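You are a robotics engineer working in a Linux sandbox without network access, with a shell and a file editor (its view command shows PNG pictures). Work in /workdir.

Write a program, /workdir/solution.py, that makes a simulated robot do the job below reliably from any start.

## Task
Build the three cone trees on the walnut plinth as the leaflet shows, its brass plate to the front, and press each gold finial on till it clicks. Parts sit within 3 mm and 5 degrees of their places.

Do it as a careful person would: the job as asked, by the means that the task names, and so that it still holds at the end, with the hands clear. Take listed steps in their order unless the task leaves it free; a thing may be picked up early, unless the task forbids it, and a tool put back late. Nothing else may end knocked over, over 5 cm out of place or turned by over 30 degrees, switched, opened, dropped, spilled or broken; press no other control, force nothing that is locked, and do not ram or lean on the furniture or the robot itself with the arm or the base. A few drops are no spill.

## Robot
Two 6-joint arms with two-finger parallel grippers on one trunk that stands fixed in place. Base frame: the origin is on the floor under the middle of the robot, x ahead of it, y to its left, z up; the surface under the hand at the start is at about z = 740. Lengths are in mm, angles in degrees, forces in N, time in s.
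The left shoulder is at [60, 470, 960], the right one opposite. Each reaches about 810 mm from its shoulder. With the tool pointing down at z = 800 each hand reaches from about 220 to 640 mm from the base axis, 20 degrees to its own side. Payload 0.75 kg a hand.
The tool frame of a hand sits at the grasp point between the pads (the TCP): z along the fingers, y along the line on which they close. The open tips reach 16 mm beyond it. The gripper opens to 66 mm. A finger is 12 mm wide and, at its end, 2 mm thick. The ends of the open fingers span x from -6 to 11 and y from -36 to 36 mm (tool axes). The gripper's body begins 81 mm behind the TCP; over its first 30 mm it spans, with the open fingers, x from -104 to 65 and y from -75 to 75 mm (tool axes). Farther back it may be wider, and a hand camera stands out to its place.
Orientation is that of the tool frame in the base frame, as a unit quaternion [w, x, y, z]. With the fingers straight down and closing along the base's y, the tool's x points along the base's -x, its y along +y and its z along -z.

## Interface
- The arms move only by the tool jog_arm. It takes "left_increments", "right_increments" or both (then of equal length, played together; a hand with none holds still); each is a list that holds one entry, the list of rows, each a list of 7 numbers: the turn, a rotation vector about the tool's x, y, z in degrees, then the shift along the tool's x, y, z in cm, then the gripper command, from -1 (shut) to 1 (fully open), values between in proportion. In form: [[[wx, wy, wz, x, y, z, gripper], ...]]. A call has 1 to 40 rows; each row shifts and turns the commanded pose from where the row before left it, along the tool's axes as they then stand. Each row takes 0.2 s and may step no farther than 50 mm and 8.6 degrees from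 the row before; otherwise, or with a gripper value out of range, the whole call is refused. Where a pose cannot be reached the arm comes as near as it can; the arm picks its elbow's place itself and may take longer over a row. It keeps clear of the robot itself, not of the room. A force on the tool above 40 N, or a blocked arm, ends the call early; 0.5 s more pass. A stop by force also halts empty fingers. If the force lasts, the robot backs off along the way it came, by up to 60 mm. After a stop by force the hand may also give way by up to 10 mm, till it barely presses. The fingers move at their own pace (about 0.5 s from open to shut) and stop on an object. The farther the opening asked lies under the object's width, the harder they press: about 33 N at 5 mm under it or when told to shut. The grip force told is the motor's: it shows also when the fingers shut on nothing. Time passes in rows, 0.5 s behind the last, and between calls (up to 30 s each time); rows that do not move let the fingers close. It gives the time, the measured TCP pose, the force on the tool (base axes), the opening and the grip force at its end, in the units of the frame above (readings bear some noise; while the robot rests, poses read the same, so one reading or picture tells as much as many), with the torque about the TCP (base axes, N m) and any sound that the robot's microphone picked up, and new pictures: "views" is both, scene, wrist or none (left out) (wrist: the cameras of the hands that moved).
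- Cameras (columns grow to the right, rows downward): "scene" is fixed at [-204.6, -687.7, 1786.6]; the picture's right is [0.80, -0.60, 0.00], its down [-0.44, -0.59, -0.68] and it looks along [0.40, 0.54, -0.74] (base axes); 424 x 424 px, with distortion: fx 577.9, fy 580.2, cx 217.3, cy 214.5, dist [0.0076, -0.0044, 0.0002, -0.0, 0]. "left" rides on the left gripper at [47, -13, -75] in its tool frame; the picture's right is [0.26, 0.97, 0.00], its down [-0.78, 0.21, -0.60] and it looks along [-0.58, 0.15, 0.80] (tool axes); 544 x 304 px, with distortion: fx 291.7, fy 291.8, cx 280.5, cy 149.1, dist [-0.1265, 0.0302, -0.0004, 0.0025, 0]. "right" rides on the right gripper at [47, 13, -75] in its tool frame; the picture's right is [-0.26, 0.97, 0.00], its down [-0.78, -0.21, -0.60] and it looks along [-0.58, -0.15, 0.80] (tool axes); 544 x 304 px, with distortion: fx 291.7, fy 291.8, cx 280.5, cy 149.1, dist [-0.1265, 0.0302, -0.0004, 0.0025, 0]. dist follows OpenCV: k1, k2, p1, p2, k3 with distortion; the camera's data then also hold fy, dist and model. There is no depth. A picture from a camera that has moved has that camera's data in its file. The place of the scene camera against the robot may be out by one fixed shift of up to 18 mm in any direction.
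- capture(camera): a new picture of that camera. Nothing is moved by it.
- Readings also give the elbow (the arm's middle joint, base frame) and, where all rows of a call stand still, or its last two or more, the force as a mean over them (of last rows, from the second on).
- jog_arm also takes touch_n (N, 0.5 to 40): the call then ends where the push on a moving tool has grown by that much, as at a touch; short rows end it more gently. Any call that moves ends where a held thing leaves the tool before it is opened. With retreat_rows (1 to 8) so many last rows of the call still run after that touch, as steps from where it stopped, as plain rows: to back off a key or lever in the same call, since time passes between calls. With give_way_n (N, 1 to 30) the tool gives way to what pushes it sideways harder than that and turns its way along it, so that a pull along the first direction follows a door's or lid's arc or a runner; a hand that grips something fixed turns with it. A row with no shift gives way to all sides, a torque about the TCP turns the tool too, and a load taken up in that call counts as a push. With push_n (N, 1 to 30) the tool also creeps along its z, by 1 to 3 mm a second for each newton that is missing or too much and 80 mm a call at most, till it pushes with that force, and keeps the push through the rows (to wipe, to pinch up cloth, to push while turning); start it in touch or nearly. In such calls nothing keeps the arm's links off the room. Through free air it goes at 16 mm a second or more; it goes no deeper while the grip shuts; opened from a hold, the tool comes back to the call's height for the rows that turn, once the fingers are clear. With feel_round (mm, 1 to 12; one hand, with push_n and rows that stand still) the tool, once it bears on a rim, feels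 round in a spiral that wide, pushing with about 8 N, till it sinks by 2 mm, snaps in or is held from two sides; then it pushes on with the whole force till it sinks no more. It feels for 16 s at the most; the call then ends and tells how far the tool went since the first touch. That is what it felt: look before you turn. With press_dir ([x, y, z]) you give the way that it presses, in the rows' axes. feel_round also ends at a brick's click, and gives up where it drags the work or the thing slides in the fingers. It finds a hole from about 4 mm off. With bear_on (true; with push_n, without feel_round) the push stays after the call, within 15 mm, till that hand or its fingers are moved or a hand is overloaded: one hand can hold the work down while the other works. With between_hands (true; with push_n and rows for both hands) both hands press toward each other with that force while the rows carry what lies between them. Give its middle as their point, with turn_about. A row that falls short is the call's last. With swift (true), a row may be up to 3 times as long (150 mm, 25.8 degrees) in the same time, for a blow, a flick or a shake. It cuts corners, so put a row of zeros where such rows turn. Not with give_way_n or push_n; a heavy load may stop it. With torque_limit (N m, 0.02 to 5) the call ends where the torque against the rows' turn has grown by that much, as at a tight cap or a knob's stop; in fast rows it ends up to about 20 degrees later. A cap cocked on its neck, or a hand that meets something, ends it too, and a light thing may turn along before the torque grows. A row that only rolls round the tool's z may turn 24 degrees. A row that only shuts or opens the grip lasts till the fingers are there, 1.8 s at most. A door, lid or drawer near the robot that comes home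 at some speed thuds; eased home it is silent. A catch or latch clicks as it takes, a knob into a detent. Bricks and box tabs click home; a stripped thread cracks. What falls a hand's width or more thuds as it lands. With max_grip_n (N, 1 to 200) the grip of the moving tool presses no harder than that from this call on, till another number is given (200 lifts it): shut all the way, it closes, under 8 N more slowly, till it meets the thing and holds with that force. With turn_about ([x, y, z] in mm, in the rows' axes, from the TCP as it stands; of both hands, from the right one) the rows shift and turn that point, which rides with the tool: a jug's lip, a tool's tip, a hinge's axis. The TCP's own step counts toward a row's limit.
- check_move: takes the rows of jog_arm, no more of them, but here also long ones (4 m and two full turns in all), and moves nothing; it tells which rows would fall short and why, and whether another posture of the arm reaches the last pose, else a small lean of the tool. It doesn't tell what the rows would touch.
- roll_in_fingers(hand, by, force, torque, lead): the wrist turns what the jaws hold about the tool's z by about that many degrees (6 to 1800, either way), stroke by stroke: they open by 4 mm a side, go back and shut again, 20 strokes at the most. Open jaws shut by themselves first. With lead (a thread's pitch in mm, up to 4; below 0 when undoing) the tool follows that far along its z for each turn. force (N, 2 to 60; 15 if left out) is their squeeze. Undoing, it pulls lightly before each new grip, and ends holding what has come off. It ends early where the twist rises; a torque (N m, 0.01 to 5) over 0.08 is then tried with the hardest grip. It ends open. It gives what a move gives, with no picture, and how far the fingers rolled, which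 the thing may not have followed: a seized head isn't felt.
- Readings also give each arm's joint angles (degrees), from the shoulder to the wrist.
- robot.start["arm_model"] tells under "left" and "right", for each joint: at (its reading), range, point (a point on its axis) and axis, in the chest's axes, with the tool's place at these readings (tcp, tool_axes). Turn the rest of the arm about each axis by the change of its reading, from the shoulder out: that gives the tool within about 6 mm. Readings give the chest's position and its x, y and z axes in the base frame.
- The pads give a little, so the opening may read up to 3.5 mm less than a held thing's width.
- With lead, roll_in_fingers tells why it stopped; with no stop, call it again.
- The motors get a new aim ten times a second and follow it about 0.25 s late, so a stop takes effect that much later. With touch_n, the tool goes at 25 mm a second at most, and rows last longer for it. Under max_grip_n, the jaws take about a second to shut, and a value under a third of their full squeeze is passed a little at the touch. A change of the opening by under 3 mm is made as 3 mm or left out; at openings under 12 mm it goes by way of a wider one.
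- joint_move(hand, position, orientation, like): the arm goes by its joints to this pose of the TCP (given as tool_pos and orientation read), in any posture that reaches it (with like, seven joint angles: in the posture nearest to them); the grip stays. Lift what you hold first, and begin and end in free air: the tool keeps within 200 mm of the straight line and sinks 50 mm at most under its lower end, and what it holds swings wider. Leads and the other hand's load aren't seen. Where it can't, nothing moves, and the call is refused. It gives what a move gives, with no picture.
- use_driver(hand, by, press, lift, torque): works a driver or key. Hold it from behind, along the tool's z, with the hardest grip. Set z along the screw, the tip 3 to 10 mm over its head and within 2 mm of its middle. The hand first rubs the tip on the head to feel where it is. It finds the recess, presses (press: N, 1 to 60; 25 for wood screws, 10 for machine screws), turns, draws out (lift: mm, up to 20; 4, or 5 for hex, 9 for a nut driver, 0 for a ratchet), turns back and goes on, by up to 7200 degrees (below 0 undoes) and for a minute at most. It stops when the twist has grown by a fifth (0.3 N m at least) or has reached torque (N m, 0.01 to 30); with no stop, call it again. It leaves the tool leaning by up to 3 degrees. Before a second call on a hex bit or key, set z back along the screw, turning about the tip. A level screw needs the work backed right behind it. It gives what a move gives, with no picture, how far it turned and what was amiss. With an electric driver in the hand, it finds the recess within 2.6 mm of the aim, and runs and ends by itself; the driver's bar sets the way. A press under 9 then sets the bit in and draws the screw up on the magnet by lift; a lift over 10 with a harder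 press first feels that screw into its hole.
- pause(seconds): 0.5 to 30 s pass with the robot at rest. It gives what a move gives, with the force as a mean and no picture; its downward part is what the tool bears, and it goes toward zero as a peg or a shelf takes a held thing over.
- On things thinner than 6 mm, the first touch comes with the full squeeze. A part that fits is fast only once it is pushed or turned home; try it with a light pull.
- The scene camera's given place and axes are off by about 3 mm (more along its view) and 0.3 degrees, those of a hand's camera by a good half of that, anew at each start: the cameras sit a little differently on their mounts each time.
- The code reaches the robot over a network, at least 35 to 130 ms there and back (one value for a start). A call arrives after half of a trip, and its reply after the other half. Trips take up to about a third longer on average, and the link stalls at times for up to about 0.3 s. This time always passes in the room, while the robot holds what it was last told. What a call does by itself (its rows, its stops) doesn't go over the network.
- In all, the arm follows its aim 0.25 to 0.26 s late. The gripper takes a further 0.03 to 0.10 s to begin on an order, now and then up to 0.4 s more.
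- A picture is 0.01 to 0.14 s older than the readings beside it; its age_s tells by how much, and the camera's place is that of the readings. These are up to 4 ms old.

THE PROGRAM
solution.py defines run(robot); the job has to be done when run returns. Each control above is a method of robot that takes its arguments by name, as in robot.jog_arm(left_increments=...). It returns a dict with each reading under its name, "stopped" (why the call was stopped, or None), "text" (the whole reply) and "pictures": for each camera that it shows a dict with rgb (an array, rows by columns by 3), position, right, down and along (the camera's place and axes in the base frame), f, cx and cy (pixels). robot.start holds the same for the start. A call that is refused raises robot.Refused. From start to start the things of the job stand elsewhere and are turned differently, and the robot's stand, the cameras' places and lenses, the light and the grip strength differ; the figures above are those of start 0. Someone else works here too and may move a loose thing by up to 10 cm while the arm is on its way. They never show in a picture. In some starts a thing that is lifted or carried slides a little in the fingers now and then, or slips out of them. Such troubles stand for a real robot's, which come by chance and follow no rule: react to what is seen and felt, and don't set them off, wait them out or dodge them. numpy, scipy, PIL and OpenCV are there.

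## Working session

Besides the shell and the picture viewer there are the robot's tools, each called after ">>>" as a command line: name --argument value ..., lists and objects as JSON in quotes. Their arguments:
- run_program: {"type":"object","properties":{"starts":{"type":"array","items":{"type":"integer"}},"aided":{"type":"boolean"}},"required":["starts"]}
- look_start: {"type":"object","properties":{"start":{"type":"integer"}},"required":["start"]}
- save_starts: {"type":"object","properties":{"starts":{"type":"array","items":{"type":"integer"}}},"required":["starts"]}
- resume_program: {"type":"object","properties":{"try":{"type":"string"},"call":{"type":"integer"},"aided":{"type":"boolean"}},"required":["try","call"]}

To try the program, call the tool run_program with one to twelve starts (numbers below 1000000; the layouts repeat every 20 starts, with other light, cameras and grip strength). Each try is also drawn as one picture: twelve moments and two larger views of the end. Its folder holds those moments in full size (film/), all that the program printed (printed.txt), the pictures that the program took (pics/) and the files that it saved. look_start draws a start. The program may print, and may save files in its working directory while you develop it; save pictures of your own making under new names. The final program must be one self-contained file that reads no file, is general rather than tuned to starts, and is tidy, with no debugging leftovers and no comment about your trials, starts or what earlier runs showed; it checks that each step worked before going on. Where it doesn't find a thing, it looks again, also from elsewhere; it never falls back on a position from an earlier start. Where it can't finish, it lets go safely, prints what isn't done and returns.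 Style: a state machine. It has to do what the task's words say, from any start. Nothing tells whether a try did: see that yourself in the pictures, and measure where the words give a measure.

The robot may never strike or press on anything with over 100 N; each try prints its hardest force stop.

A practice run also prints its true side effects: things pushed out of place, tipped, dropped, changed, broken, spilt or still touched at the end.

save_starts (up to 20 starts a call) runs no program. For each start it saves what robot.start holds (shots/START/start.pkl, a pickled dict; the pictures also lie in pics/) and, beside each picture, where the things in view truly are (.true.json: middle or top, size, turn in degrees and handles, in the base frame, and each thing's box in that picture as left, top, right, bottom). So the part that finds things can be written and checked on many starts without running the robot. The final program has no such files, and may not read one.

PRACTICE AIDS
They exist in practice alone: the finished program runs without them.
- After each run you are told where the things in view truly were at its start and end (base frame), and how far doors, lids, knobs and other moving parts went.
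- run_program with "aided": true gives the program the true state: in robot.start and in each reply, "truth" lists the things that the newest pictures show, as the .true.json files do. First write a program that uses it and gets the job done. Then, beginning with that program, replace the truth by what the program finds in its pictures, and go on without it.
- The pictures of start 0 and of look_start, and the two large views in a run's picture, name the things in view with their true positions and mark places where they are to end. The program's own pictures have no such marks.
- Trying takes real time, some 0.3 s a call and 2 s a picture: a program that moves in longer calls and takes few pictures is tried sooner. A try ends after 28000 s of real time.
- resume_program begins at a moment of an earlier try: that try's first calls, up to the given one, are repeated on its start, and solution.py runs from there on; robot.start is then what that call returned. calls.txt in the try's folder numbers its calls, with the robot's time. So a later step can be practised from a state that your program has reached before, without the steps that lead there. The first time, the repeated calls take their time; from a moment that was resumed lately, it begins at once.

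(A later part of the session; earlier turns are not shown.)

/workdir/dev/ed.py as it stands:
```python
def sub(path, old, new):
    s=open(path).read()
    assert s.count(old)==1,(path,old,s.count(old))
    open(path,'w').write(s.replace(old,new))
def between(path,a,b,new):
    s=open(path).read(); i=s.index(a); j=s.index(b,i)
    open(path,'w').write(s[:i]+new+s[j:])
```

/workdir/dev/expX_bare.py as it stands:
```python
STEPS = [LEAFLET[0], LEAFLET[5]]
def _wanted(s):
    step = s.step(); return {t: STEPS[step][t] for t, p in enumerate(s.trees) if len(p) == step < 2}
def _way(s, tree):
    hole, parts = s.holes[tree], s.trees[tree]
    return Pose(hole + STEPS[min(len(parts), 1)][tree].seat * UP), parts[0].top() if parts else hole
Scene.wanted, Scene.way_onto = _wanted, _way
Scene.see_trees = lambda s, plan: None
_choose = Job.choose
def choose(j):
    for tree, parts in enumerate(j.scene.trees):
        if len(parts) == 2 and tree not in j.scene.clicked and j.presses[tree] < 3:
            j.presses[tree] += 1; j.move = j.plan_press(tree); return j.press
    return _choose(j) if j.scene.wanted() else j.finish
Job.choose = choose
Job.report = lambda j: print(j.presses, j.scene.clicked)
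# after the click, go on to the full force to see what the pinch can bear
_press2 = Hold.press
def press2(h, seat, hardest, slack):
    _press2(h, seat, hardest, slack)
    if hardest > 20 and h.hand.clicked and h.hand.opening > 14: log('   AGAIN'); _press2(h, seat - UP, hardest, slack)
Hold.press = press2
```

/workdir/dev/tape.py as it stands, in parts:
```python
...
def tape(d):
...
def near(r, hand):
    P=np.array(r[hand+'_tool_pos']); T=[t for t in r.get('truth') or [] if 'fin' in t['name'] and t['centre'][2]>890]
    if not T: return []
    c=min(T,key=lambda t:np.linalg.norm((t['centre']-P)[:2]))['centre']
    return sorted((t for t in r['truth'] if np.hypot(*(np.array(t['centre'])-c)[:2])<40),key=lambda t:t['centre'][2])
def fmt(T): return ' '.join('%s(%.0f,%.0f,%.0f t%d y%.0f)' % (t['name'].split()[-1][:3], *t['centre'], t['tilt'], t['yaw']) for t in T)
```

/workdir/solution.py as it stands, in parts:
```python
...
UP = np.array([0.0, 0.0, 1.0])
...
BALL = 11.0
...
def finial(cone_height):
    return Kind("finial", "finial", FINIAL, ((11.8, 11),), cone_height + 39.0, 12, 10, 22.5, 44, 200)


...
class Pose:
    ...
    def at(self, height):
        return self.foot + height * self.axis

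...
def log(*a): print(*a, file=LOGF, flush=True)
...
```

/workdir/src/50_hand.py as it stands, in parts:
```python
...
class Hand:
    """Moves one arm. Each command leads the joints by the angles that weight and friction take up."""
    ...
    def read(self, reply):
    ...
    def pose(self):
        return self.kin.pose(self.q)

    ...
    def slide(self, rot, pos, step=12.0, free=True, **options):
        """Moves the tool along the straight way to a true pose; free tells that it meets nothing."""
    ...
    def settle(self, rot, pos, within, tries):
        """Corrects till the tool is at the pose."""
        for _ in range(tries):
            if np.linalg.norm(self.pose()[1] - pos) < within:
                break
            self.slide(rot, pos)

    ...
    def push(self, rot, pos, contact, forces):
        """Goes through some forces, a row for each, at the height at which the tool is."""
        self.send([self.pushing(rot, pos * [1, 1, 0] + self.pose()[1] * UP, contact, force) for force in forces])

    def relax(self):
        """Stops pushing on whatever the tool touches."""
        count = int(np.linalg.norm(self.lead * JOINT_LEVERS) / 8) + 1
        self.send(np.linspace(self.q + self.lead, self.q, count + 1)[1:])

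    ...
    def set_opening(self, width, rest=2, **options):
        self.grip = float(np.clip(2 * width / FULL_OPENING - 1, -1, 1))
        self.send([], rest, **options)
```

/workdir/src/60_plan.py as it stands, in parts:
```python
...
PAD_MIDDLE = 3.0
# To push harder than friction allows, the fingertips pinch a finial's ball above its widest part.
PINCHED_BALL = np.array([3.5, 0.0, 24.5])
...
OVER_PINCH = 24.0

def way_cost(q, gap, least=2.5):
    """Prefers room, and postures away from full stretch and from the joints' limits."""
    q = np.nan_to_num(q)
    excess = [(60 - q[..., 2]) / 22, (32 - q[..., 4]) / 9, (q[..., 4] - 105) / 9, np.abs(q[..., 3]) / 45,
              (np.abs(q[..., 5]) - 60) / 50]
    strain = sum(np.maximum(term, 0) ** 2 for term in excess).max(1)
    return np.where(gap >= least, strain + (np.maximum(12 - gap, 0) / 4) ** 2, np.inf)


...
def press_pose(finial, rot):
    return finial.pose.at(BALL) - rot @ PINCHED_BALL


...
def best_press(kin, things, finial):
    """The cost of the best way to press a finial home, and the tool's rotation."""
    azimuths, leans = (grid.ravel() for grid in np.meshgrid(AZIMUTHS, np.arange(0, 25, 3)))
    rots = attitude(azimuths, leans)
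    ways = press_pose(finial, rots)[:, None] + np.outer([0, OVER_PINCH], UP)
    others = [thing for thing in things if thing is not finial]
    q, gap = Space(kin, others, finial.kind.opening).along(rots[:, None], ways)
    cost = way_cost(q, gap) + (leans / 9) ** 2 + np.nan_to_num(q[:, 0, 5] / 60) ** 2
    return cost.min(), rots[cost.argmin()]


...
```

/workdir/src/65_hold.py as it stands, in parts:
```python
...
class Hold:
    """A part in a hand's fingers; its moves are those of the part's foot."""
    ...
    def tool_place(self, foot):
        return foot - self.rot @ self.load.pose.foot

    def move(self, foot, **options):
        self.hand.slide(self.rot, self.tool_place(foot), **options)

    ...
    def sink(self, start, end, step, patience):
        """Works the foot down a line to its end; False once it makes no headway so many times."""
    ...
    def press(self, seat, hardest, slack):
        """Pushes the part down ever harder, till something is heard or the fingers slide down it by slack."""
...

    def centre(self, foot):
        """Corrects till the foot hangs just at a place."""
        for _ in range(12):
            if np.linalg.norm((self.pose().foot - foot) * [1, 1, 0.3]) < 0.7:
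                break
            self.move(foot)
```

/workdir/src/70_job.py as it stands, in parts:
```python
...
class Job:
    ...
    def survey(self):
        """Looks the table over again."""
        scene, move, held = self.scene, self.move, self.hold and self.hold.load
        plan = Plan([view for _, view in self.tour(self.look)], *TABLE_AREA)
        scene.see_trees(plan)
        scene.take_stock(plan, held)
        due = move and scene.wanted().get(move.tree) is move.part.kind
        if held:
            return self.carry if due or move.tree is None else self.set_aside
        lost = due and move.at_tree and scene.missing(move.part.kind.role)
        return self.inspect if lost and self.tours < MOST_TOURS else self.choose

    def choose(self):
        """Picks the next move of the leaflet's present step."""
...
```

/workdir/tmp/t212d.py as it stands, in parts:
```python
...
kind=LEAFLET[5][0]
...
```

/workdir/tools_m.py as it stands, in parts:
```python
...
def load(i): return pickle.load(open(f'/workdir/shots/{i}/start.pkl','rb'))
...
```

```bash
cd /workdir && awk '/press finial/{p=1} /\] sight/{p=0} p' runs/050_start128/log.txt | grep -v " go " | cut -c1-190 | head -150
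```

```text
   == right press finial [ 352.2 -117.   893.6] tilt 0 -> 0 None lean 0 q [51.1 24.5 83.8 -0.4 70.3 -2.1]
[263 t393 c30] press
   fit press d [-0.2 -0.4  0.3] foot [ 352.  -117.4  893.9] tilt 0.2 sup 0.78 T[354.0, -115.0, 909.0] 0
   grip [ 4.2  0.  29.3] lean 0.9 open 14.4 y off 1.1
      push 2.4166666666666665 z 903.1 [-0.5  0.9 -2.8] [-1.2 -0.6  9.6] 12.7 9.5
      !! 273 None ['heard: snap']
      push 4.833333333333333 z 902.1 [ 0.   2.  -5.2] [ 2.8  4.  12.7] 12.5 9.6
      !! 274 stopped in row 2 (right hand): the held thing left the tool; the commanded pose is now the measured one []
   TROUBLE 274 the right arm stopped early: stopped in row 2 (right hand): the held thing left the tool; the commanded pose is now the measured one
[274 t407 c30] recover
[276 t409 c30] survey
   stock 14 [('broca', 255, -255, 746, 0), ('paisl', 471, -270, 746, 0), ('strip', 355, -249, 746, 0), ('spool', 447, 8, 746, 0), ('spool', 505, -152, 746, 0), ('spool', 228, -53, 746, 0), (
[323 t488 c39] inspect
   fit see_placed d [0. 0. 0.] foot [ 352.7 -118.6  893.3] tilt 0.0 sup 0.00 T[354.0, -115.0, 908.0] 0
   fit see_placed d [-1.4  0.9 -0.1] foot [ 351.1 -117.8  893.2] tilt 1.2 sup 0.51 T[354.0, -115.0, 908.0] 0
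[328 t502 c39] choose
   == right finial [ 260.2 -383.2  746.4] tilt 0 -> 2 None lean 35 q [   4.5   24.8  132.4   26.5   52.9 -160.7]
   == left press finial [354.7  92.  914. ] tilt 2 -> 2 None lean 2 q [53.7 27.6 75.4 -5.5 77.6 -0.1]
[357 t542 c40] press
   fit press d [-0.  -1.4  0.2] foot [354.6  90.6 914.2] tilt 2.1 sup 0.77 T[354.0, -115.0, 908.0] 0
   grip [ 4.2  0.  29.2] lean -0.5 open 10.8 y off 0.3
      push 2.4166666666666665 z 924.9 [ 2.  -0.1 -1.3] [ 3.3 -3.   7.6] 11.5 3.4
      push 4.833333333333333 z 924.3 [ 2.9  0.3 -2.6] [ 2.2 -3.2 12.9] 12.5 5.5
      push 7.25 z 923.6 [ 3.4  1.1 -4.3] [ 4.9 -7.5 16.5] 13.0 6.5
      !! 370 None ['heard: snap']
      push 9.666666666666666 z 922.2 [ 3.   1.8 -7. ] [ 4.6 -5.6 16.9] 13.2 8.8
[373 t566 c40] inspect
   fit see_placed d [ 0.2 -0.3 -0.2] foot [354.2  91.2 913.5] tilt 0.4 sup 0.74 T[354.0, -115.0, 908.0] 0
   book 2 finial True 1
[374 t566 c40] choose
   == right finial [ 340.  -377.4  757.4] tilt 90 -> None (array([ 394.3, -318. ,  757.5]), array([ 0.6, -0.8,  0. ])) lean 90 q [ 17.   20.6 127.6   8.9  33.5 -35.1]
[374 t566 c43] approach
   fit approach d [ 0.   0.5 -0.1] foot [ 339.9 -376.7  757.3] tilt 90.2 sup 0.43 T[354.0, -363.0, 757.0] 90
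[378 t578 c43] grasp
   grip [3.7 0.  8.9] lean 89.9 open 21.6 y off 0.9
[384 t586 c43] carry
   held 385 [3.  0.3 8.9] lean 90.9 side -0.3 open 21.6 mid [ 352.3 -366.4  802. ] T[356.0, -364.0, 802.0] 90
[385 t586 c43] leave
   held 387 [3.  0.2 8.6] lean 90.5 side -0.3 open 21.6 mid [ 404.7 -328.3  775. ] T[407.0, -323.0, 774.0] 89
      sink 389 True 802:(0.7 -0.3 -0.5) 767:(-1.0 0.1 0.5) 762:(-1.2 -0.2 0.1)
      sink 391 True 760:(-0.2 -0.2 0.8) 757:(-0.7 -0.5 -1.0)
[391 t594 c43] release
[394 t599 c43] choose
   == right finial [ 394.3 -318.   757.5] tilt 90 -> 1 None lean 45 q [ 4.  43.2 98.5 37.5 70.7 34. ]
   == right press finial [351.1 -12.4 934.1] tilt 1 -> 1 None lean 6 q [58.  36.5 55.8 -0.1 80.3 -1.2]
[435 t653 c44] press
   fit press d [-0.1 -2.2  0.1] foot [351.  -14.6 934.1] tilt 0.6 sup 0.72 T[353.0, -12.0, 949.0] 0
   grip [ 5.5  0.  26.3] lean 6.6 open 12.7 y off -1.0
      !! 449 stopped in row 2 (right hand): the held thing left the tool; the commanded pose is now the measured one []
   TROUBLE 449 the right arm stopped early: stopped in row 2 (right hand): the held thing left the tool; the commanded pose is now the measured one
[452 t672 c45] inspect
   fit see_placed d [-2.4  0.3  0.6] foot [351.5 -14.4 933.9] tilt 0.1 sup 0.70 T[353.0, -12.0, 949.0] 0
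   book 1 finial True 1
   book 1 finial True 1
[453 t672 c45] choose
   == right press finial [351.5 -14.4 933.9] tilt 0 -> 1 None lean 6 q [57.9 36.1 56.6 -0.1 79.9 -1.3]
[453 t672 c45] press
   fit press d [-0.1 -0.1  0.1] foot [351.3 -14.5 934. ] tilt 0.1 sup 0.71 T[353.0, -12.0, 949.0] 0
   grip [ 3.  0. 29.] lean 6.7 open 10.6 y off 0.6
      push 2.4166666666666665 z 946.1 [-2.1 -0.2  0. ] [4.4 7.2 1.4] 10.6 0.0
      push 4.833333333333333 z 945.7 [-3.8 -0.8 -0.4] [-0.8 -2.1 -2.5] 10.6 0.0
      push 7.25 z 947.7 [-5.7 -1.1  1.5] [ -6.7 -10.5  -3.5] 10.6 0.0
      push 9.666666666666666 z 951.3 [-6.  -2.5  5.9] [ -7.3 -10.6  -3.1] 10.6 0.1
      push 12.083333333333332 z 950.7 [-6.  -3.1  7.9] [-6.6 -9.5 -4. ] 10.6 0.0
      push 14.5 z 946.6 [-6.7 -4.   6.1] [ -7.8 -10.6  -3.2] 10.6 0.1
      push 16.916666666666664 z 943.3 [-6.  -4.   3.1] [-1.9 -2.2  1.8] 10.6 0.7
      push 19.333333333333332 z 935.7 [-6.8 -5.3 -5.8] [2.2 2.5 4.3] 10.8 0.5
[474 t693 c45] inspect
   fit see_placed d [-6.4 -2.6 -0.3] foot [347.5 -17.4 933.1] tilt 0.3 sup 0.56 T[349.0, -15.0, 949.0] 2
   book 1 finial True 1
   book 1 finial True 1
[475 t693 c45] choose
   == right press finial [347.5 -17.4 933.1] tilt 0 -> 1 None lean 3 q [58.1 37.8 53.6 -0.3 84.2 -1. ]
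[475 t693 c45] press
   fit press d [-0.1 -0.3  0.4] foot [347.4 -17.7 933.4] tilt 0.2 sup 0.60 T[349.0, -15.0, 949.0] 2
   grip [ 3.5  0.  23. ] lean 3.4 open 17.5 y off 0.1
      !! 484 stopped in row 2 (right hand): the held thing left the tool; the commanded pose is now the measured one []
   TROUBLE 484 the right arm stopped early: stopped in row 2 (right hand): the held thing left the tool; the commanded pose is now the measured one
[487 t705 c45] inspect
   fit see_placed d [-2.8  0.6  0.3] foot [351.  -14.3 933.6] tilt 0.5 sup 0.69 T[353.0, -11.0, 949.0] 0
   book 1 finial True 1
   book 1 finial True 1
[488 t705 c45] choose
   == right finial [347.4 -17.7 933.4] tilt 0 -> 1 None lean 3 q [58.1 37.7 53.6 -0.3 84.2 -1.1]
[488 t705 c45] finish
```

```bash
cd /workdir && for s in 125 129 203; do echo "#### $s"; awk '/press finial/{p=1} /\] choose/{p=0} p' runs/050_start$s/log.txt | grep -v -e " go " -e book -e stock -e TROUBLE | cut -c1-130; done
```

```text
#### 125
   == left press finial [356.7  41.7 933.8] tilt 1 -> 1 None lean 3 q [55.3 33.3 61.5  0.9 82.  -0.3]
[183 t265 c19] press
   fit press d [ 0.5 -1.1  0.1] foot [357.2  40.6 933.9] tilt 0.8 sup 0.83 T[355.0, 39.0, 949.0] 0
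   grip [ 4.   0.  23.5] lean 2.6 open 17.6 y off 0.1
      push 2.4166666666666665 z 945.7 [ 1.4 -0.7 -0.2] [ 6.2 -8.6 14.6] 17.4 18.7
      push 4.833333333333333 z 945.5 [ 1.3  0.4 -0.5] [ 0.1 -1.  12.3] 17.4 19.2
      push 7.25 z 945.4 [ 1.1  1.5 -0.8] [-2.3  2.6 11.8] 17.4 18.8
      push 9.666666666666666 z 945.5 [ 0.5  2.7 -1. ] [-5.6  8.9 12. ] 17.4 18.8
      push 12.083333333333332 z 945.4 [ 0.5  3.5 -1.3] [-5.5  7.6 14.1] 17.4 19.0
      !! 200 None ['heard: snap']
      push 14.5 z 944.4 [-0.   4.7 -2.5] [-3.2  5.1 16.4] 17.6 19.2
   AGAIN
      push 2.4166666666666665 z 944.8 [ 1.6  0.9 -0.1] [ 3.5 -6.6 13.2] 17.4 18.8
      push 4.833333333333333 z 944.8 [ 2.6  1.  -0.2] [ 3.5 -3.5 13.2] 17.4 18.8
      push 7.25 z 944.6 [ 2.5  1.7 -0.4] [-0.2  0.9 14.1] 17.2 28.1
      push 9.666666666666666 z 944.6 [ 2.8  2.2 -0.6] [ 6.2 -7.3 20.5] 17.2 28.1
      push 12.083333333333332 z 944.6 [ 2.2  3.4 -0.7] [ 5.4 -6.8 21.9] 17.2 27.9
      push 14.5 z 944.6 [ 1.8  4.3 -0.9] [-1.8  4.  18.1] 17.2 27.9
      push 16.916666666666664 z 944.6 [ 1.2  5.4 -1. ] [-6.3  8.  17.5] 17.2 28.6
      push 19.333333333333332 z 944.5 [ 0.9  6.1 -1.3] [-3.8  6.9 21.4] 17.2 27.8
      push 21.75 z 944.3 [ 1.3  5.9 -1.7] [ 0.3 -0.4 26.7] 17.2 28.1
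      push 24.166666666666664 z 944.3 [ 0.1  5.8 -1.9] [-5.9  7.3 25.3] 17.2 28.4
      push 26.583333333333332 z 944.2 [-0.5  6.  -2.3] [-4.2  6.2 26.9] 17.2 28.3
      push 29.0 z 944.1 [-1.   6.  -2.7] [-2.9  5.1 29.5] 17.2 27.2
[216 t307 c20] inspect
   fit see_placed d [-0.1 -1.3 -0.4] foot [356.9  40.7 932.9] tilt 0.6 sup 0.85 T[355.0, 39.0, 948.0] 0
   == right press finial [356.9 -63.8 893.6] tilt 0 -> 0 None lean 0 q [54.  33.2 69.5 -1.4 78.5 -0.2]
[310 t462 c31] press
   fit press d [-0.1 -0.1  0.2] foot [356.8 -63.9 893.8] tilt 0.2 sup 0.86 T[292.0, -357.0, 757.0] 90
   grip [ 5.6  0.  25.3] lean 0.6 open 13.8 y off -0.3
      push 2.4166666666666665 z 905.9 [ 1.3 -1.5  0.1] [-1.3 -3.1  8.2] 13.5 11.4
      push 4.833333333333333 z 905.9 [ 2.  -2.   0.1] [ 1.6  1.8 12.7] 13.5 11.0
      push 7.25 z 905.9 [ 2.8 -3.   0.2] [-6.3 -7.8  9.7] 13.5 11.1
      push 9.666666666666666 z 905.9 [ 3.5 -2.7  0.2] [-2.1 -3.5 13.2] 13.5 11.5
      push 12.083333333333332 z 905.9 [ 3.7 -2.6  0.3] [ 2.6  1.8 18.3] 13.5 11.8
      !! 324 None ['heard: snap']
      push 14.5 z 904.7 [ 3.4 -2.4 -0.9] [ 3.5  4.1 19.9] 13.3 11.2
[327 t480 c31] inspect
   fit see_placed d [-0.9 -0.6 -0.7] foot [356.4 -63.5 893.1] tilt 0.3 sup 0.91 T[292.0, -357.0, 757.0] 90
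   == left press finial [356.3 147.2 913.9] tilt 1 -> 2 None lean 1 q [47.5 19.3 88.2  0.9 72.3 -2.1]
[355 t519 c32] press
   fit press d [ 0.9 -1.2  0.1] foot [357.2 146.  914. ] tilt 0.5 sup 0.81 T[355.0, 38.0, 948.0] 0
      !! 364 stopped in row 4 (left hand): the held thing left the tool; the commanded pose is now the measured one ['heard: snap'
[364 t536 c32] recover
[366 t539 c32] survey
[413 t614 c41] inspect
   fit see_placed d [0. 0. 0.] foot [355.6 147.1 913.6] tilt 0.0 sup 0.00 T[355.0, 144.0, 928.0] 0
   fit see_placed d [ 0.5 -1.3 -0. ] foot [356.1 145.7 913.6] tilt 0.5 sup 0.70 T[355.0, 38.0, 948.0] 0
#### 129
   == right press finial [404.2 -13.3 894.4] tilt 2 -> 0 None lean 8 q [53.5 45.3 48.2 -2.2 81.5  0.9]
[192 t276 c18] press
   fit press d [ 0.5 -0.4  0.1] foot [404.6 -13.7 894.5] tilt 1.7 sup 0.65 T[403.0, -16.0, 909.0] 0
      !! 200 stopped in row 2 (right hand): the held thing left the tool; the commanded pose is now the measured one []
[200 t284 c18] recover
[202 t287 c18] survey
[249 t369 c29] inspect
   fit see_placed d [0. 0. 0.] foot [406. -14. 894.] tilt 0.0 sup 0.00 T[406.0, -14.0, 909.0] 1
   fit see_placed d [1.1 2.5 0.6] foot [406.9 -11.7 894.6] tilt 1.4 sup 0.51 T[406.0, -14.0, 909.0] 1
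   == right press finial [406.9 -11.7 894.6] tilt 1 -> 0 None lean 7 q [53.3 46.2 46.5 -2.2 82.3  0.7]
[254 t386 c29] press
   fit press d [ 0.3 -0.3  0. ] foot [407.2 -12.  894.6] tilt 1.3 sup 0.71 T[406.0, -14.0, 909.0] 1
      !! 263 stopped in row 2 (right hand): the held thing left the tool; the commanded pose is now the measured one []
[263 t397 c29] recover
[265 t399 c29] survey
[312 t481 c39] inspect
   fit see_placed d [0. 0. 0.] foot [406. -14. 894.] tilt 0.0 sup 0.00 T[405.0, -14.0, 909.0] 1
   fit see_placed d [0.6 3.  0.5] foot [406.4 -11.2 894.5] tilt 1.5 sup 0.59 T[405.0, -14.0, 909.0] 1
   == right press finial [406.4 -11.2 894.5] tilt 2 -> 0 None lean 8 q [53.4 46.2 46.4 -2.2 82.4  0.8]
[317 t497 c39] press
   fit press d [-0.1 -0.4  0. ] foot [406.3 -11.7 894.5] tilt 1.5 sup 0.73 T[405.0, -14.0, 909.0] 1
   grip [ 4.2  0.  29.2] lean 7.6 open 11.5 y off 0.5
      push 2.4166666666666665 z 907.9 [ 1.  -1.6  1.4] [ 7.  10.6  1.2] 10.8 0.0
      push 4.833333333333333 z 907.7 [ 0.9 -3.3  1.9] [-3.4 -4.1 -3.1] 10.8 0.0
      push 7.25 z 907.7 [ 1.1 -4.8  2.5] [-3.8 -5.5 -1.9] 10.8 0.1
      push 9.666666666666666 z 907.8 [ 1.  -6.2  3.2] [-3.9 -5.8 -1.5] 10.8 0.0
      push 12.083333333333332 z 907.8 [-0.6 -7.2  3.9] [-4.8 -6.2  0.3] 10.8 0.0
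      push 14.5 z 905.9 [-0.5 -7.7  2.7] [-10.  -12.7  -0.5] 11.2 1.0
      push 16.916666666666664 z 904.9 [-0.4 -7.8  1.4] [-5.  -6.7  4.4] 11.5 2.4
      push 19.333333333333332 z 904.3 [-0.5 -8.1 -0.1] [-1.5 -1.4  9.7] 12.2 3.7
      push 21.75 z 903.8 [-0.8 -8.1 -1.7] [ 0.3  1.2 11.2] 12.6 5.6
      push 24.166666666666664 z 903.6 [-1.2 -8.5 -3.2] [ 0.5 -0.8 13.8] 13.0 9.1
      push 26.583333333333332 z 903.5 [-1.5 -8.9 -4.8] [ 3.   4.1 17.7] 13.0 8.8
      push 29.0 z 903.4 [-1.6 -8.8 -6.4] [ 2.   2.5 20.6] 13.0 9.5
[342 t526 c39] inspect
   fit see_placed d [-1.3  1.2  0.6] foot [404.8 -12.8 894.5] tilt 0.3 sup 0.70 T[404.0, -15.0, 909.0] 0
   == left press finial [404.6  92.  934.8] tilt 1 -> 1 None lean 1 q [47.9 33.5 60.7 -0.1 85.3  1.6]
[369 t567 c40] press
   fit press d [ 0.7 -1.5 -0.1] foot [405.4  90.5 934.7] tilt 0.4 sup 0.78 T[404.0, -15.0, 909.0] 0
   grip [ 4.4  0.  28.4] lean 0.9 open 11.2 y off 0.2
      push 2.4166666666666665 z 945.1 [-1.2 -2.2 -1.6] [-5.2  5.9  5.2] 12.6 4.2
      !! 380 None ['heard: snap']
      push 4.833333333333333 z 943.7 [-1.7 -3.5 -3.8] [ 8.1 -8.7 17.2] 12.6 8.0
[383 t592 c40] inspect
   fit see_placed d [ 0.6  0.5 -0.7] foot [405.7  91.1 932.9] tilt 0.8 sup 0.76 T[404.0, -15.0, 909.0] 0
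   == left press finial [405.9 196.  914.5] tilt 0 -> 2 None lean 0 q [38.7 19.7 87.2 -0.1 72.6 -1.7]
[433 t666 c43] press
   fit press d [-0.2 -0.1 -0.2] foot [405.7 195.8 914.4] tilt 0.3 sup 0.71 T[404.0, -15.0, 909.0] 0
   grip [ 3.5  0.  23.4] lean 0.0 open 16.9 y off -0.0
      push 2.4166666666666665 z 925.8 [ 0.8 -1.6 -0.5] [ 4.  -2.3 11.8] 16.9 27.5
      !! 446 None ['heard: snap']
      push 4.833333333333333 z 925.0 [ 0.5 -2.2 -1.6] [ 7.2 -6.4 16.3] 16.9 27.4
[449 t683 c43] inspect
   fit see_placed d [ 1.3  1.3 -0.7] foot [406.  196.4 912.9] tilt 0.3 sup 0.70 T[404.0, -15.0, 909.0] 0
#### 203
   == left press finial [460.1  97.4 915.3] tilt 0 -> 2 None lean 3 q [42.7 39.8 53.3  0.7 84.7 -0.8]
[237 t328 c19] press
   fit press d [ 0.  -0.6 -0.4] foot [460.1  96.8 914.9] tilt 0.4 sup 0.74 T[455.0, 96.0, 929.0] 0
   grip [ 3.7  0.  21.3] lean 3.1 open 18.4 y off -0.4
      push 2.4166666666666665 z 927.1 [ 0.5 -0.   0.2] [ 5.8 -4.8 11.5] 18.4 17.7
      !! 248 None ['heard: snap']
      push 4.833333333333333 z 926.1 [ 1.2 -0.5 -0.7] [ 9.4 -8.  15.4] 18.4 17.9
   AGAIN
      push 2.4166666666666665 z 925.8 [ 0.9 -0.7 -0.1] [ 2.5 -2.2  7.8] 18.4 17.4
      push 4.833333333333333 z 925.8 [-0.1 -0.5 -0.2] [ 0.7  0.4 12.2] 18.0 17.8
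      push 7.25 z 925.8 [-0.4 -0.9 -0.2] [ 6.1 -4.8 17.5] 18.0 17.5
      push 9.666666666666666 z 925.6 [-1.  -0.8 -0.4] [ 9.7 -8.2 20.4] 18.0 17.4
      push 12.083333333333332 z 925.6 [-1.6 -0.6 -0.6] [ 7.6 -6.1 21.6] 18.0 17.3
      push 14.5 z 925.6 [-2.8 -0.3 -0.7] [-1.4  2.2 19.7] 18.4 17.6
      push 16.916666666666664 z 925.6 [-3.8 -0.1 -0.9] [-8.2  5.8 18.5] 18.4 17.7
      push 19.333333333333332 z 925.4 [-4.7 -0.2 -1.3] [-8.2  8.7 21.8] 18.4 17.9
      push 21.75 z 925.3 [-5.7 -0.2 -1.6] [-11.1   8.3  19.4] 18.4 18.5
      push 24.166666666666664 z 924.8 [-5.7 -0.4 -2.4] [-11.9  11.1  22.3] 18.4 18.2
      push 26.583333333333332 z 924.3 [-5.4  0.7 -3.5] [-9.9  8.6 24.7] 18.7 18.8
      push 29.0 z 923.4 [-5.7  2.1 -5.2] [-8.7  7.9 26.5] 19.4 20.3
[264 t365 c20] inspect
   fit see_placed d [ 0.7 -0.3 -0.9] foot [460.4  95.9 913.3] tilt 0.2 sup 0.78 T[455.0, 96.0, 928.0] 0
   == right press finial [ 460.9 -112.6  893.7] tilt 0 -> 0 None lean 3 q [41.6 38.2 60.6 -0.1 79.8  1.8]
[295 t406 c21] press
   fit press d [ 0.  -0.1  0.3] foot [ 460.9 -112.8  894. ] tilt 0.4 sup 0.67 T[455.0, -9.0, 948.0] 0
   grip [ 4.9  0.  29.3] lean 4.1 open 10.8 y off -0.4
      push 2.4166666666666665 z 904.7 [ 0.2 -0.4 -1.3] [1.4 1.9 7.2] 11.9 2.7
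      push 4.833333333333333 z 903.4 [ 1.3 -0.2 -3.3] [ 4.9  3.9 12.5] 13.0 6.9
      push 7.25 z 903.4 [ 1.4 -0.9 -4.6] [ 8.1  7.6 18. ] 12.6 7.4
      !! 307 None ['heard: snap']
      push 9.666666666666666 z 902.4 [ 0.9 -1.4 -6.9] [ 3.5  3.7 15.4] 13.0 7.5
[310 t422 c21] inspect
   fit see_placed d [-0.3  0.2  0. ] foot [ 460.4 -113.2  893.5] tilt 0.3 sup 0.72 T[455.0, -9.0, 948.0] 0
```

```bash
cd /workdir && cat dev/tape.py && python3 - <<'E'
import sys; sys.path.insert(0,'dev')
from tape import *
import numpy as np
np.set_printoptions(precision=2,suppress=True,linewidth=200)
T=tape('runs/050_start128')
print(type(T),len(T) if hasattr(T,'__len__') else '')
E
```

```text
import pickle,glob,numpy as np
def tape(d):
    R=[]
    for f in sorted(glob.glob(d+'/tape*.pkl')):
        with open(f,'rb') as h:
            while True:
                try:
                    x=pickle.load(h)
                    if isinstance(x,tuple): x[2].pop('pictures',None)
                    R.append(x)
                except Exception: break
    return R
def near(r, hand):
    P=np.array(r[hand+'_tool_pos']); T=[t for t in r.get('truth') or [] if 'fin' in t['name'] and t['centre'][2]>890]
    if not T: return []
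    c=min(T,key=lambda t:np.linalg.norm((t['centre']-P)[:2]))['centre']
    return sorted((t for t in r['truth'] if np.hypot(*(np.array(t['centre'])-c)[:2])<40),key=lambda t:t['centre'][2])
def fmt(T): return ' '.join('%s(%.0f,%.0f,%.0f t%d y%.0f)' % (t['name'].split()[-1][:3], *t['centre'], t['tilt'], t['yaw']) for t in T)
<class 'list'> 490
```

```bash
cd /workdir && python3 - <<'E'
import sys; sys.path.insert(0,'dev')
from tape import *
import numpy as np
np.set_printoptions(precision=2,suppress=True,linewidth=220)
T=tape('runs/050_start128')
for n in list(range(436,475)):
    name,k,r=T[n]
    if name!='jog_arm': print(n,name); continue
    rows=np.array(k['right_increments'][0])
    print(n,len(rows),rows[:,:3].sum(0),rows[:,3:6].sum(0)*10,'g%.2f'%rows[-1,6],'|',r['right_tool_pos'],r['right_force'],r['right_opening'],r['right_grasp_force'],(r['stopped'] or '')[:30],fmt(near(r,'right'))[-32:])
E
```

```text
436 12 [ 8.51 38.13 22.8 ] [-55.45  18.42  44.63] g0.33 | [352.4, -3.0, 994.4] [-8.3, -14.8, -6.8] 43.7 0.2   y-59) fin(352,-116,908 t0 y-88)
437 2 [0. 0. 0.] [0. 0. 0.] g0.33 | [352.4, -3.0, 994.4] [-8.7, -14.8, -4.8] 43.7 0.1   y-59) fin(352,-116,908 t0 y-88)
438 capture
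439 2 [ 0.29 -1.67 -0.28] [ 3.5  -3.36 -5.98] g0.33 | [351.9, -4.2, 982.7] [10.5, 14.9, 3.5] 43.7 0.0   y-101) fin(353,-12,949 t0 y151)
440 1 [ 0.03  0.05 -0.01] [ 1.25 -0.6   6.53] g0.33 | [352.1, -3.9, 977.2] [9.0, 15.5, 3.8] 43.7 0.0   y-101) fin(353,-12,949 t0 y151)
441 1 [ 0.02  0.05 -0.07] [ 1.16 -0.02  4.76] g0.33 | [351.8, -4.3, 972.4] [4.0, 6.0, -1.0] 43.7 0.1   y-101) fin(353,-12,949 t0 y151)
442 1 [0.05 0.05 0.34] [ 0.62 -0.07  2.44] g0.33 | [352.2, -4.7, 972.6] [7.4, 12.3, 2.9] 43.7 0.0   y-101) fin(353,-12,949 t0 y151)
443 1 [-0.31 -0.01 -0.11] [0.41 0.75 1.45] g0.33 | [352.2, -5.0, 970.3] [7.4, 13.9, 3.5] 43.7 0.0   y-101) fin(353,-12,949 t0 y151)
444 1 [-0.05 -0.    0.02] [0.16 0.3  0.43] g0.33 | [351.3, -6.1, 966.7] [9.1, 15.7, 2.3] 43.7 0.1   y-101) fin(353,-12,949 t0 y151)
445 1 [ 0.16  1.94 -0.24] [ 0.37  1.06 16.48] g0.33 | [351.8, -6.3, 969.0] [-6.2, -11.1, -3.2] 43.7 0.0   y-101) fin(353,-12,949 t0 y151)
446 1 [-0.2  -0.03  0.14] [-0.46 -1.14 -0.08] g0.33 | [352.0, -5.8, 968.5] [-7.6, -13.1, -3.8] 43.7 0.1   y-101) fin(353,-12,949 t0 y151)
447 1 [-0.09 -0.03  0.03] [-0.29  0.07 -0.33] g0.33 | [352.0, -5.7, 968.4] [-8.7, -13.5, -4.2] 43.7 0.0   y-101) fin(353,-12,949 t0 y151)
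448 4 [0. 0. 0.] [0. 0. 0.] g-0.67 | [351.9, -3.3, 972.4] [-3.6, -4.9, 4.0] 12.7 6.5  1 y-101) fin(353,-8,948 t1 y150)
449 2 [-0.24 -1.97 -0.37] [ -2.85   0.78 -18.21] g-0.67 | [351.3, -2.9, 975.4] [0.4, -0.2, 0.0] 10.6 0.0 stopped in row 2 (right hand): 1 y-101) fin(353,-8,949 t1 y150)
450 1 [0. 0. 0.] [0. 0. 0.] g-0.67 | [351.3, -2.9, 975.4] [0.7, 0.0, -0.1] 10.6 0.1  1 y-101) fin(353,-8,949 t1 y150)
451 3 [0. 0. 0.] [0. 0. 0.] g0.33 | [351.1, -2.8, 975.4] [0.6, 1.2, 0.3] 44.4 0.0   y-101) fin(353,-12,949 t0 y150)
452 3 [0.7  1.52 0.76] [-0.39 -2.58 -8.59] g0.33 | [352.4, -6.0, 988.9] [-9.2, -14.2, -5.0] 44.4 0.0   y-101) fin(353,-12,949 t0 y150)
453 capture
454 2 [0. 0. 0.] [0. 0. 0.] g0.33 | [352.4, -6.0, 989.0] [-9.0, -13.8, -5.6] 44.4 0.1   y-101) fin(353,-12,949 t0 y150)
455 capture
456 1 [-0.32 -2.41 -0.5 ] [ 0.49  3.06 -8.34] g0.33 | [352.0, -4.8, 978.8] [10.2, 16.1, 3.4] 44.4 0.1   y-101) fin(353,-12,949 t0 y150)
457 1 [ 0.27 -0.02  0.2 ] [ 0.77 -3.48  4.87] g0.33 | [352.1, -4.5, 973.9] [9.3, 15.4, 3.1] 44.4 0.1   y-101) fin(353,-12,949 t0 y150)
458 1 [-0.06  2.46  0.14] [ 3.7  -0.2  25.91] g0.33 | [352.7, -5.2, 970.9] [2.1, 3.4, 4.1] 44.4 0.0   y-101) fin(353,-12,949 t0 y150)
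459 1 [-0.22  0.02  0.01] [-0.03  0.64  1.11] g0.33 | [353.4, -5.6, 969.7] [0.9, 1.0, 2.6] 44.4 0.1   y-101) fin(353,-12,949 t0 y150)
460 1 [-0.11 -0.2  -0.15] [-1.07  3.41 -1.65] g0.33 | [352.2, -5.2, 968.0] [-6.6, -11.5, -4.5] 44.4 0.0   y-101) fin(353,-12,949 t0 y150)
461 1 [ 0.06 -2.31  0.18] [ -1.46  -3.11 -20.47] g0.33 | [351.9, -5.0, 967.9] [1.6, 3.9, -1.6] 44.4 0.1   y-101) fin(353,-12,949 t0 y150)
462 1 [ 0.22 -0.13 -0.22] [-0.15 -0.06 -0.56] g0.33 | [351.9, -5.3, 970.1] [9.2, 15.5, 3.5] 44.4 0.0   y-101) fin(353,-12,949 t0 y150)
463 4 [0. 0. 0.] [0. 0. 0.] g-0.67 | [352.0, -6.4, 974.7] [5.1, 5.9, 0.8] 10.6 0.0  2 y-101) fin(357,-5,949 t2 y154)
464 2 [-0.02  0.03 -0.17] [ 0.71  1.13 -1.25] g-0.67 | [351.9, -6.5, 974.7] [4.4, 7.2, 1.4] 10.6 0.0  2 y-101) fin(357,-5,949 t2 y154)
465 2 [-0.01  0.56 -0.  ] [ 0.79 -0.79  3.76] g-0.67 | [351.3, -6.9, 974.3] [-0.8, -2.1, -2.5] 10.6 0.0  2 y-101) fin(357,-5,949 t2 y154)
466 2 [-0.01  0.56 -0.  ] [ 0.48 -0.96  4.19] g-0.67 | [350.9, -6.8, 976.3] [-6.7, -10.5, -3.5] 10.6 0.0  2 y-101) fin(357,-6,949 t2 y154)
467 2 [-0.01  0.56 -0.  ] [-0.03 -1.22  1.83] g-0.67 | [352.4, -7.9, 979.9] [-7.3, -10.6, -3.1] 10.6 0.1  2 y-101) fin(357,-6,949 t2 y154)
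468 2 [-0.01  0.56  0.  ] [-0.39 -0.32  0.27] g-0.67 | [353.5, -7.4, 979.3] [-6.6, -9.5, -4.0] 10.6 0.0  2 y-101) fin(357,-6,949 t2 y154)
469 2 [-0.02  0.57 -0.  ] [0.49 0.05 4.37] g-0.67 | [353.4, -7.3, 975.1] [-7.8, -10.6, -3.2] 10.6 0.1  2 y-101) fin(357,-6,949 t2 y154)
470 2 [-0.02  0.57 -0.01] [0.84 0.01 7.97] g-0.67 | [354.7, -6.4, 971.8] [-1.9, -2.2, 1.8] 10.6 0.7  3 y-101) fin(361,-3,949 t4 y154)
471 2 [-0.02  0.57 -0.01] [1.51 0.36 7.06] g-0.67 | [354.1, -7.0, 964.2] [2.2, 2.5, 4.3] 10.8 0.5  t4 y-101) fin(362,0,948 t4 y153)
472 2 [-0.04 -1.42 -0.1 ] [ -2.75   0.27 -13.76] g-0.67 | [353.8, -7.0, 965.8] [-6.1, -9.8, -4.3] 10.6 0.2  t4 y-102) fin(362,0,949 t6 y154)
473 3 [0. 0. 0.] [0. 0. 0.] g0.33 | [353.6, -6.8, 965.9] [-1.1, 0.4, 0.2] 43.7 0.1   y-102) fin(349,-15,949 t2 y161)
474 4 [ 0.19 -2.75  0.4 ] [ -5.59   3.41 -42.39] g0.33 | [353.5, -4.3, 994.3] [-0.8, -1.9, -5.6] 43.7 0.0   y-102) fin(349,-15,949 t2 y161)
```

```bash
cd /workdir
cat dev/ed.py; grep -n "BALL" src/*.py; diff tmp/src_048/70_job.py src/70_job.py; diff tmp/src_048/50_hand.py src/50_hand.py; diff tmp/src_048/65_hold.py src/65_hold.py
```

```text
def sub(path, old, new):
    s=open(path).read()
    assert s.count(old)==1,(path,old,s.count(old))
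    open(path,'w').write(s.replace(old,new))
def between(path,a,b,new):
    s=open(path).read(); i=s.index(a); j=s.index(b,i)
    open(path,'w').write(s[:i]+new+s[j:])
src/37_parts.py:31:BALL = 11.0
src/37_parts.py:32:BALL_SHAPE = Shape([(11.3 * np.sin(a), BALL - BALL * np.cos(a)) for a in np.linspace(0, np.pi, 9)], smooth=range(9))
src/46_find.py:91:    ball = standing.at(BALL)
src/46_find.py:101:    return Pose(ball - BALL * axis, axis)
src/46_find.py:106:    standing, _ = fit_pose(BALL_SHAPE, standing, views, spread)
src/46_find.py:107:    if not views or np.mean([gold(view, standing.at(BALL) + 6 * RING, standing.at(BALL)) for view in views]) < 0.5:
src/46_find.py:111:        return fit_pose(FINIAL, standing, views, STANDING, BALL)
src/46_find.py:112:    pose, support = fit_pose(FINIAL, guess, views, LYING, BALL)
src/46_find.py:114:    guesses = [Pose(guess.at(BALL + 2) - BALL * axis, axis) for axis in about(2, np.arange(90, 271, 45)) @ guess.axis]
src/46_find.py:115:    turned, better = best_fit(FINIAL, guesses, views, (2, 2, 0.5, 1, 1, 12), BALL)
src/60_plan.py:13:PINCHED_BALL = np.array([3.5, 0.0, 24.5])
src/60_plan.py:38:    return finial.pose.at(BALL) - rot @ PINCHED_BALL
src/70_job.py:443:        finial.pose, support = fit_pose(FINIAL, finial.pose, [hand.look()], (2.5, 2.5, 1, 1, 1, 0), BALL)
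252c252
<         return Move(self.hands[way], finial, ways[way][1], FULL_OPENING, tree=tree)
---
>         return Move(self.hands[way], finial, ways[way][1], finial.kind.opening, tree=tree)
382c382
<                 hold.press(end)
---
>                 hold.press(end, 18, 1.8)
435c435
<         """Presses a finial that has not yet clicked home with the palm."""
---
>         """Pinches a finial that has not yet clicked from above, and presses it home."""
438c438
<         move.near = hand.joints(rot, press_pose(finial, rot) - PRESS_STAND_OFF * rot[:, 2])
---
>         move.near = hand.joints(rot, press_pose(finial, rot) + OVER_PINCH * UP)
446,447c446
<             upright = place + (scene.holes[move.tree] - finial.middle()) * [1, 1, 0]
<             for above in (18, 13, 8):
---
>             for above in (12, 6, 2, 0):
449,452c448,453
<             hand.slide(rot, (place + upright) / 2 + 3 * UP)
<             hand.bear_down(rot, upright, PALM)
<             hand.slide(rot, upright + 14 * UP, step=4.0)
<             hand.slide(rot, place - PRESS_STAND_OFF * rot[:, 2], rest=1)
---
>             hand.settle(rot, place, 1.0, 5)
>             hand.set_opening(PINCH_OPENING, rest=4, max_grip_n=finial.kind.force)
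>             if not hand.clicked:
>                 Hold(hand, finial).press(scene.holes[move.tree] * [1, 1, 0] + finial.pose.foot * UP, 29, 5.0)
>             hand.set_opening(move.opening, rest=3)
>             hand.slide(rot, place + OVER_PINCH * UP, rest=1)
11d10
< PUSHES = (15, 20, 25, 29)
139,149d137
< 
<     def bear_down(self, rot, pos, contact):
<         """Gives short pushes at a place, each harder than the last, till something is heard or the tool slides off."""
<         self.push(rot, pos, contact, [1, 2])
<         for force in PUSHES:
<             now, place = self.pose()
<             stray = place + now @ contact - pos - rot @ contact
<             if self.clicked or self.heard or stray[2] < -10 or np.linalg.norm(stray[:2]) > 8:
<                 break
<             self.push(rot, pos, contact, force * np.append(np.linspace(0.15, 1, 7), [1, 0.4, 0]))
<         self.relax()
104,105c104,105
<     def press(self, seat):
<         """Pushes the part down ever harder, till something is heard or it slides in the fingers."""
---
>     def press(self, seat, hardest, slack):
>         """Pushes the part down ever harder, till something is heard or the fingers slide down it by slack."""
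108,109c108,109
<             for force in np.arange(1.5, 19, 1.5):
<                 hand.push(self.rot, aim, self.load.pose.at(self.kind.grip), [force - 0.75, force])
---
>             for forces in np.linspace(0, hardest, 25)[1:].reshape(-1, 2):
>                 hand.push(self.rot, aim, self.load.pose.at(self.kind.grip), forces)
111c111
<                 if hand.heard or stray[2] < -1.8:
---
>                 if hand.heard or stray[2] < -slack:
```

```bash
cd /workdir && python3 - <<'E'
exec(open('dev/ed.py').read())
between('src/65_hold.py','    def press(self, seat, hardest, slack):','    def centre(', '''    def press(self, seat):
        """Presses the part down as hard as the fingers' friction allows."""
        self.hand.press(self.rot, self.tool_place(seat), self.load.pose.at(self.kind.grip), 18, 1.8)

''')
sub('src/50_hand.py','''    def relax(self):''','''    def press(self, rot, pos, contact, hardest, slack):
        """Pushes down ever harder, till something is heard or the tool has sunk by slack under its place."""
        aim = pos
        with contextlib.suppress(Trouble):
            for forces in np.linspace(0, hardest, 25)[1:].reshape(-1, 2):
                self.push(rot, aim, contact, forces)
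                now, place = self.pose()
                stray = place + now @ contact - pos - rot @ contact
                if self.heard or stray[2] < -slack:
                    break
                aim = aim - stray / 2
            self.relax()

    def relax(self):''')
between('src/60_plan.py','# To push harder','\n\ndef way_cost','''# To push harder than friction allows, the nearly shut fingertips straddle a finial's spike and bear on its shoulder.
TIP_GAP = 12.0
SHOULDER = 16.5
UNDER_TIPS = np.array([3.5, 0.0, 22.0])
OVER_SHOULDER = 22.0
''')
sub('src/60_plan.py','finial.pose.at(BALL) - rot @ PINCHED_BALL','finial.pose.at(SHOULDER) - rot @ UNDER_TIPS')
sub('src/60_plan.py','[0, OVER_PINCH]','[0, OVER_SHOULDER]')
sub('src/70_job.py','hold.press(end, 18, 1.8)','hold.press(end)')
sub('src/70_job.py','"""Pinches a finial that has not yet clicked from above, and presses it home."""','"""Presses a finial that has not yet clicked home with the fingertips."""')
sub('src/70_job.py','press_pose(finial, rot) + OVER_PINCH * UP','press_pose(finial, rot) + OVER_SHOULDER * UP')
between('src/70_job.py','            for above in (12, 6, 2, 0):','        return self.inspect\n\n    def review','''            hand.set_opening(TIP_GAP, rest=3, max_grip_n=finial.kind.force)
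            for above in (14, 9, 6, 4):
                hand.slide(rot, place + above * UP)
            hand.settle(rot, place + 4 * UP, 1.5, 3)
            hand.press(rot, place, UNDER_TIPS, 36, 7)
            hand.set_opening(move.opening, rest=3)
            hand.slide(rot, place + OVER_SHOULDER * UP, rest=1)
''')
E
grep -n "SHOULDER\b" src/*.py | head; 
cat > dev/expX.py <<'E'
# every finial goes through the fingertip press
def _nopress(h, seat):
    h.sink(h.pose().foot * [1, 1, 0] + (seat[2] + 5) * UP, seat + 2 * UP, 2.5, 2)
Hold.press = _nopress
E
cat > dev/expX_again.py <<'E'
# after the click, go on to the full force to see what the fingertips can bear
_press2 = Hand.press
def press2(h, rot, pos, contact, hardest, slack):
    _press2(h, rot, pos, contact, hardest, slack)
    if hardest > 20 and h.clicked: log('   AGAIN'); _press2(h, rot, pos - UP, contact, hardest, slack)
Hand.press = press2
E
sed -i '/^# after the click/,$d' dev/expX_bare.py
./build.sh && cat dev/expX.py dev/expX_again.py dev/expX_bare.py >> solution.py && python3 -m py_compile solution.py && echo ok; grep -n "SHOULDER" src/20_arm.py
```

```text
src/60_plan.py:14:SHOULDER = 16.5
src/60_plan.py:16:OVER_SHOULDER = 22.0
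src/60_plan.py:39:    return finial.pose.at(SHOULDER) - rot @ UNDER_TIPS
src/60_plan.py:87:    ways = press_pose(finial, rots)[:, None] + np.outer([0, OVER_SHOULDER], UP)
src/70_job.py:438:        move.near = hand.joints(rot, press_pose(finial, rot) + OVER_SHOULDER * UP)
src/70_job.py:452:            hand.slide(rot, place + OVER_SHOULDER * UP, rest=1)
ok
```

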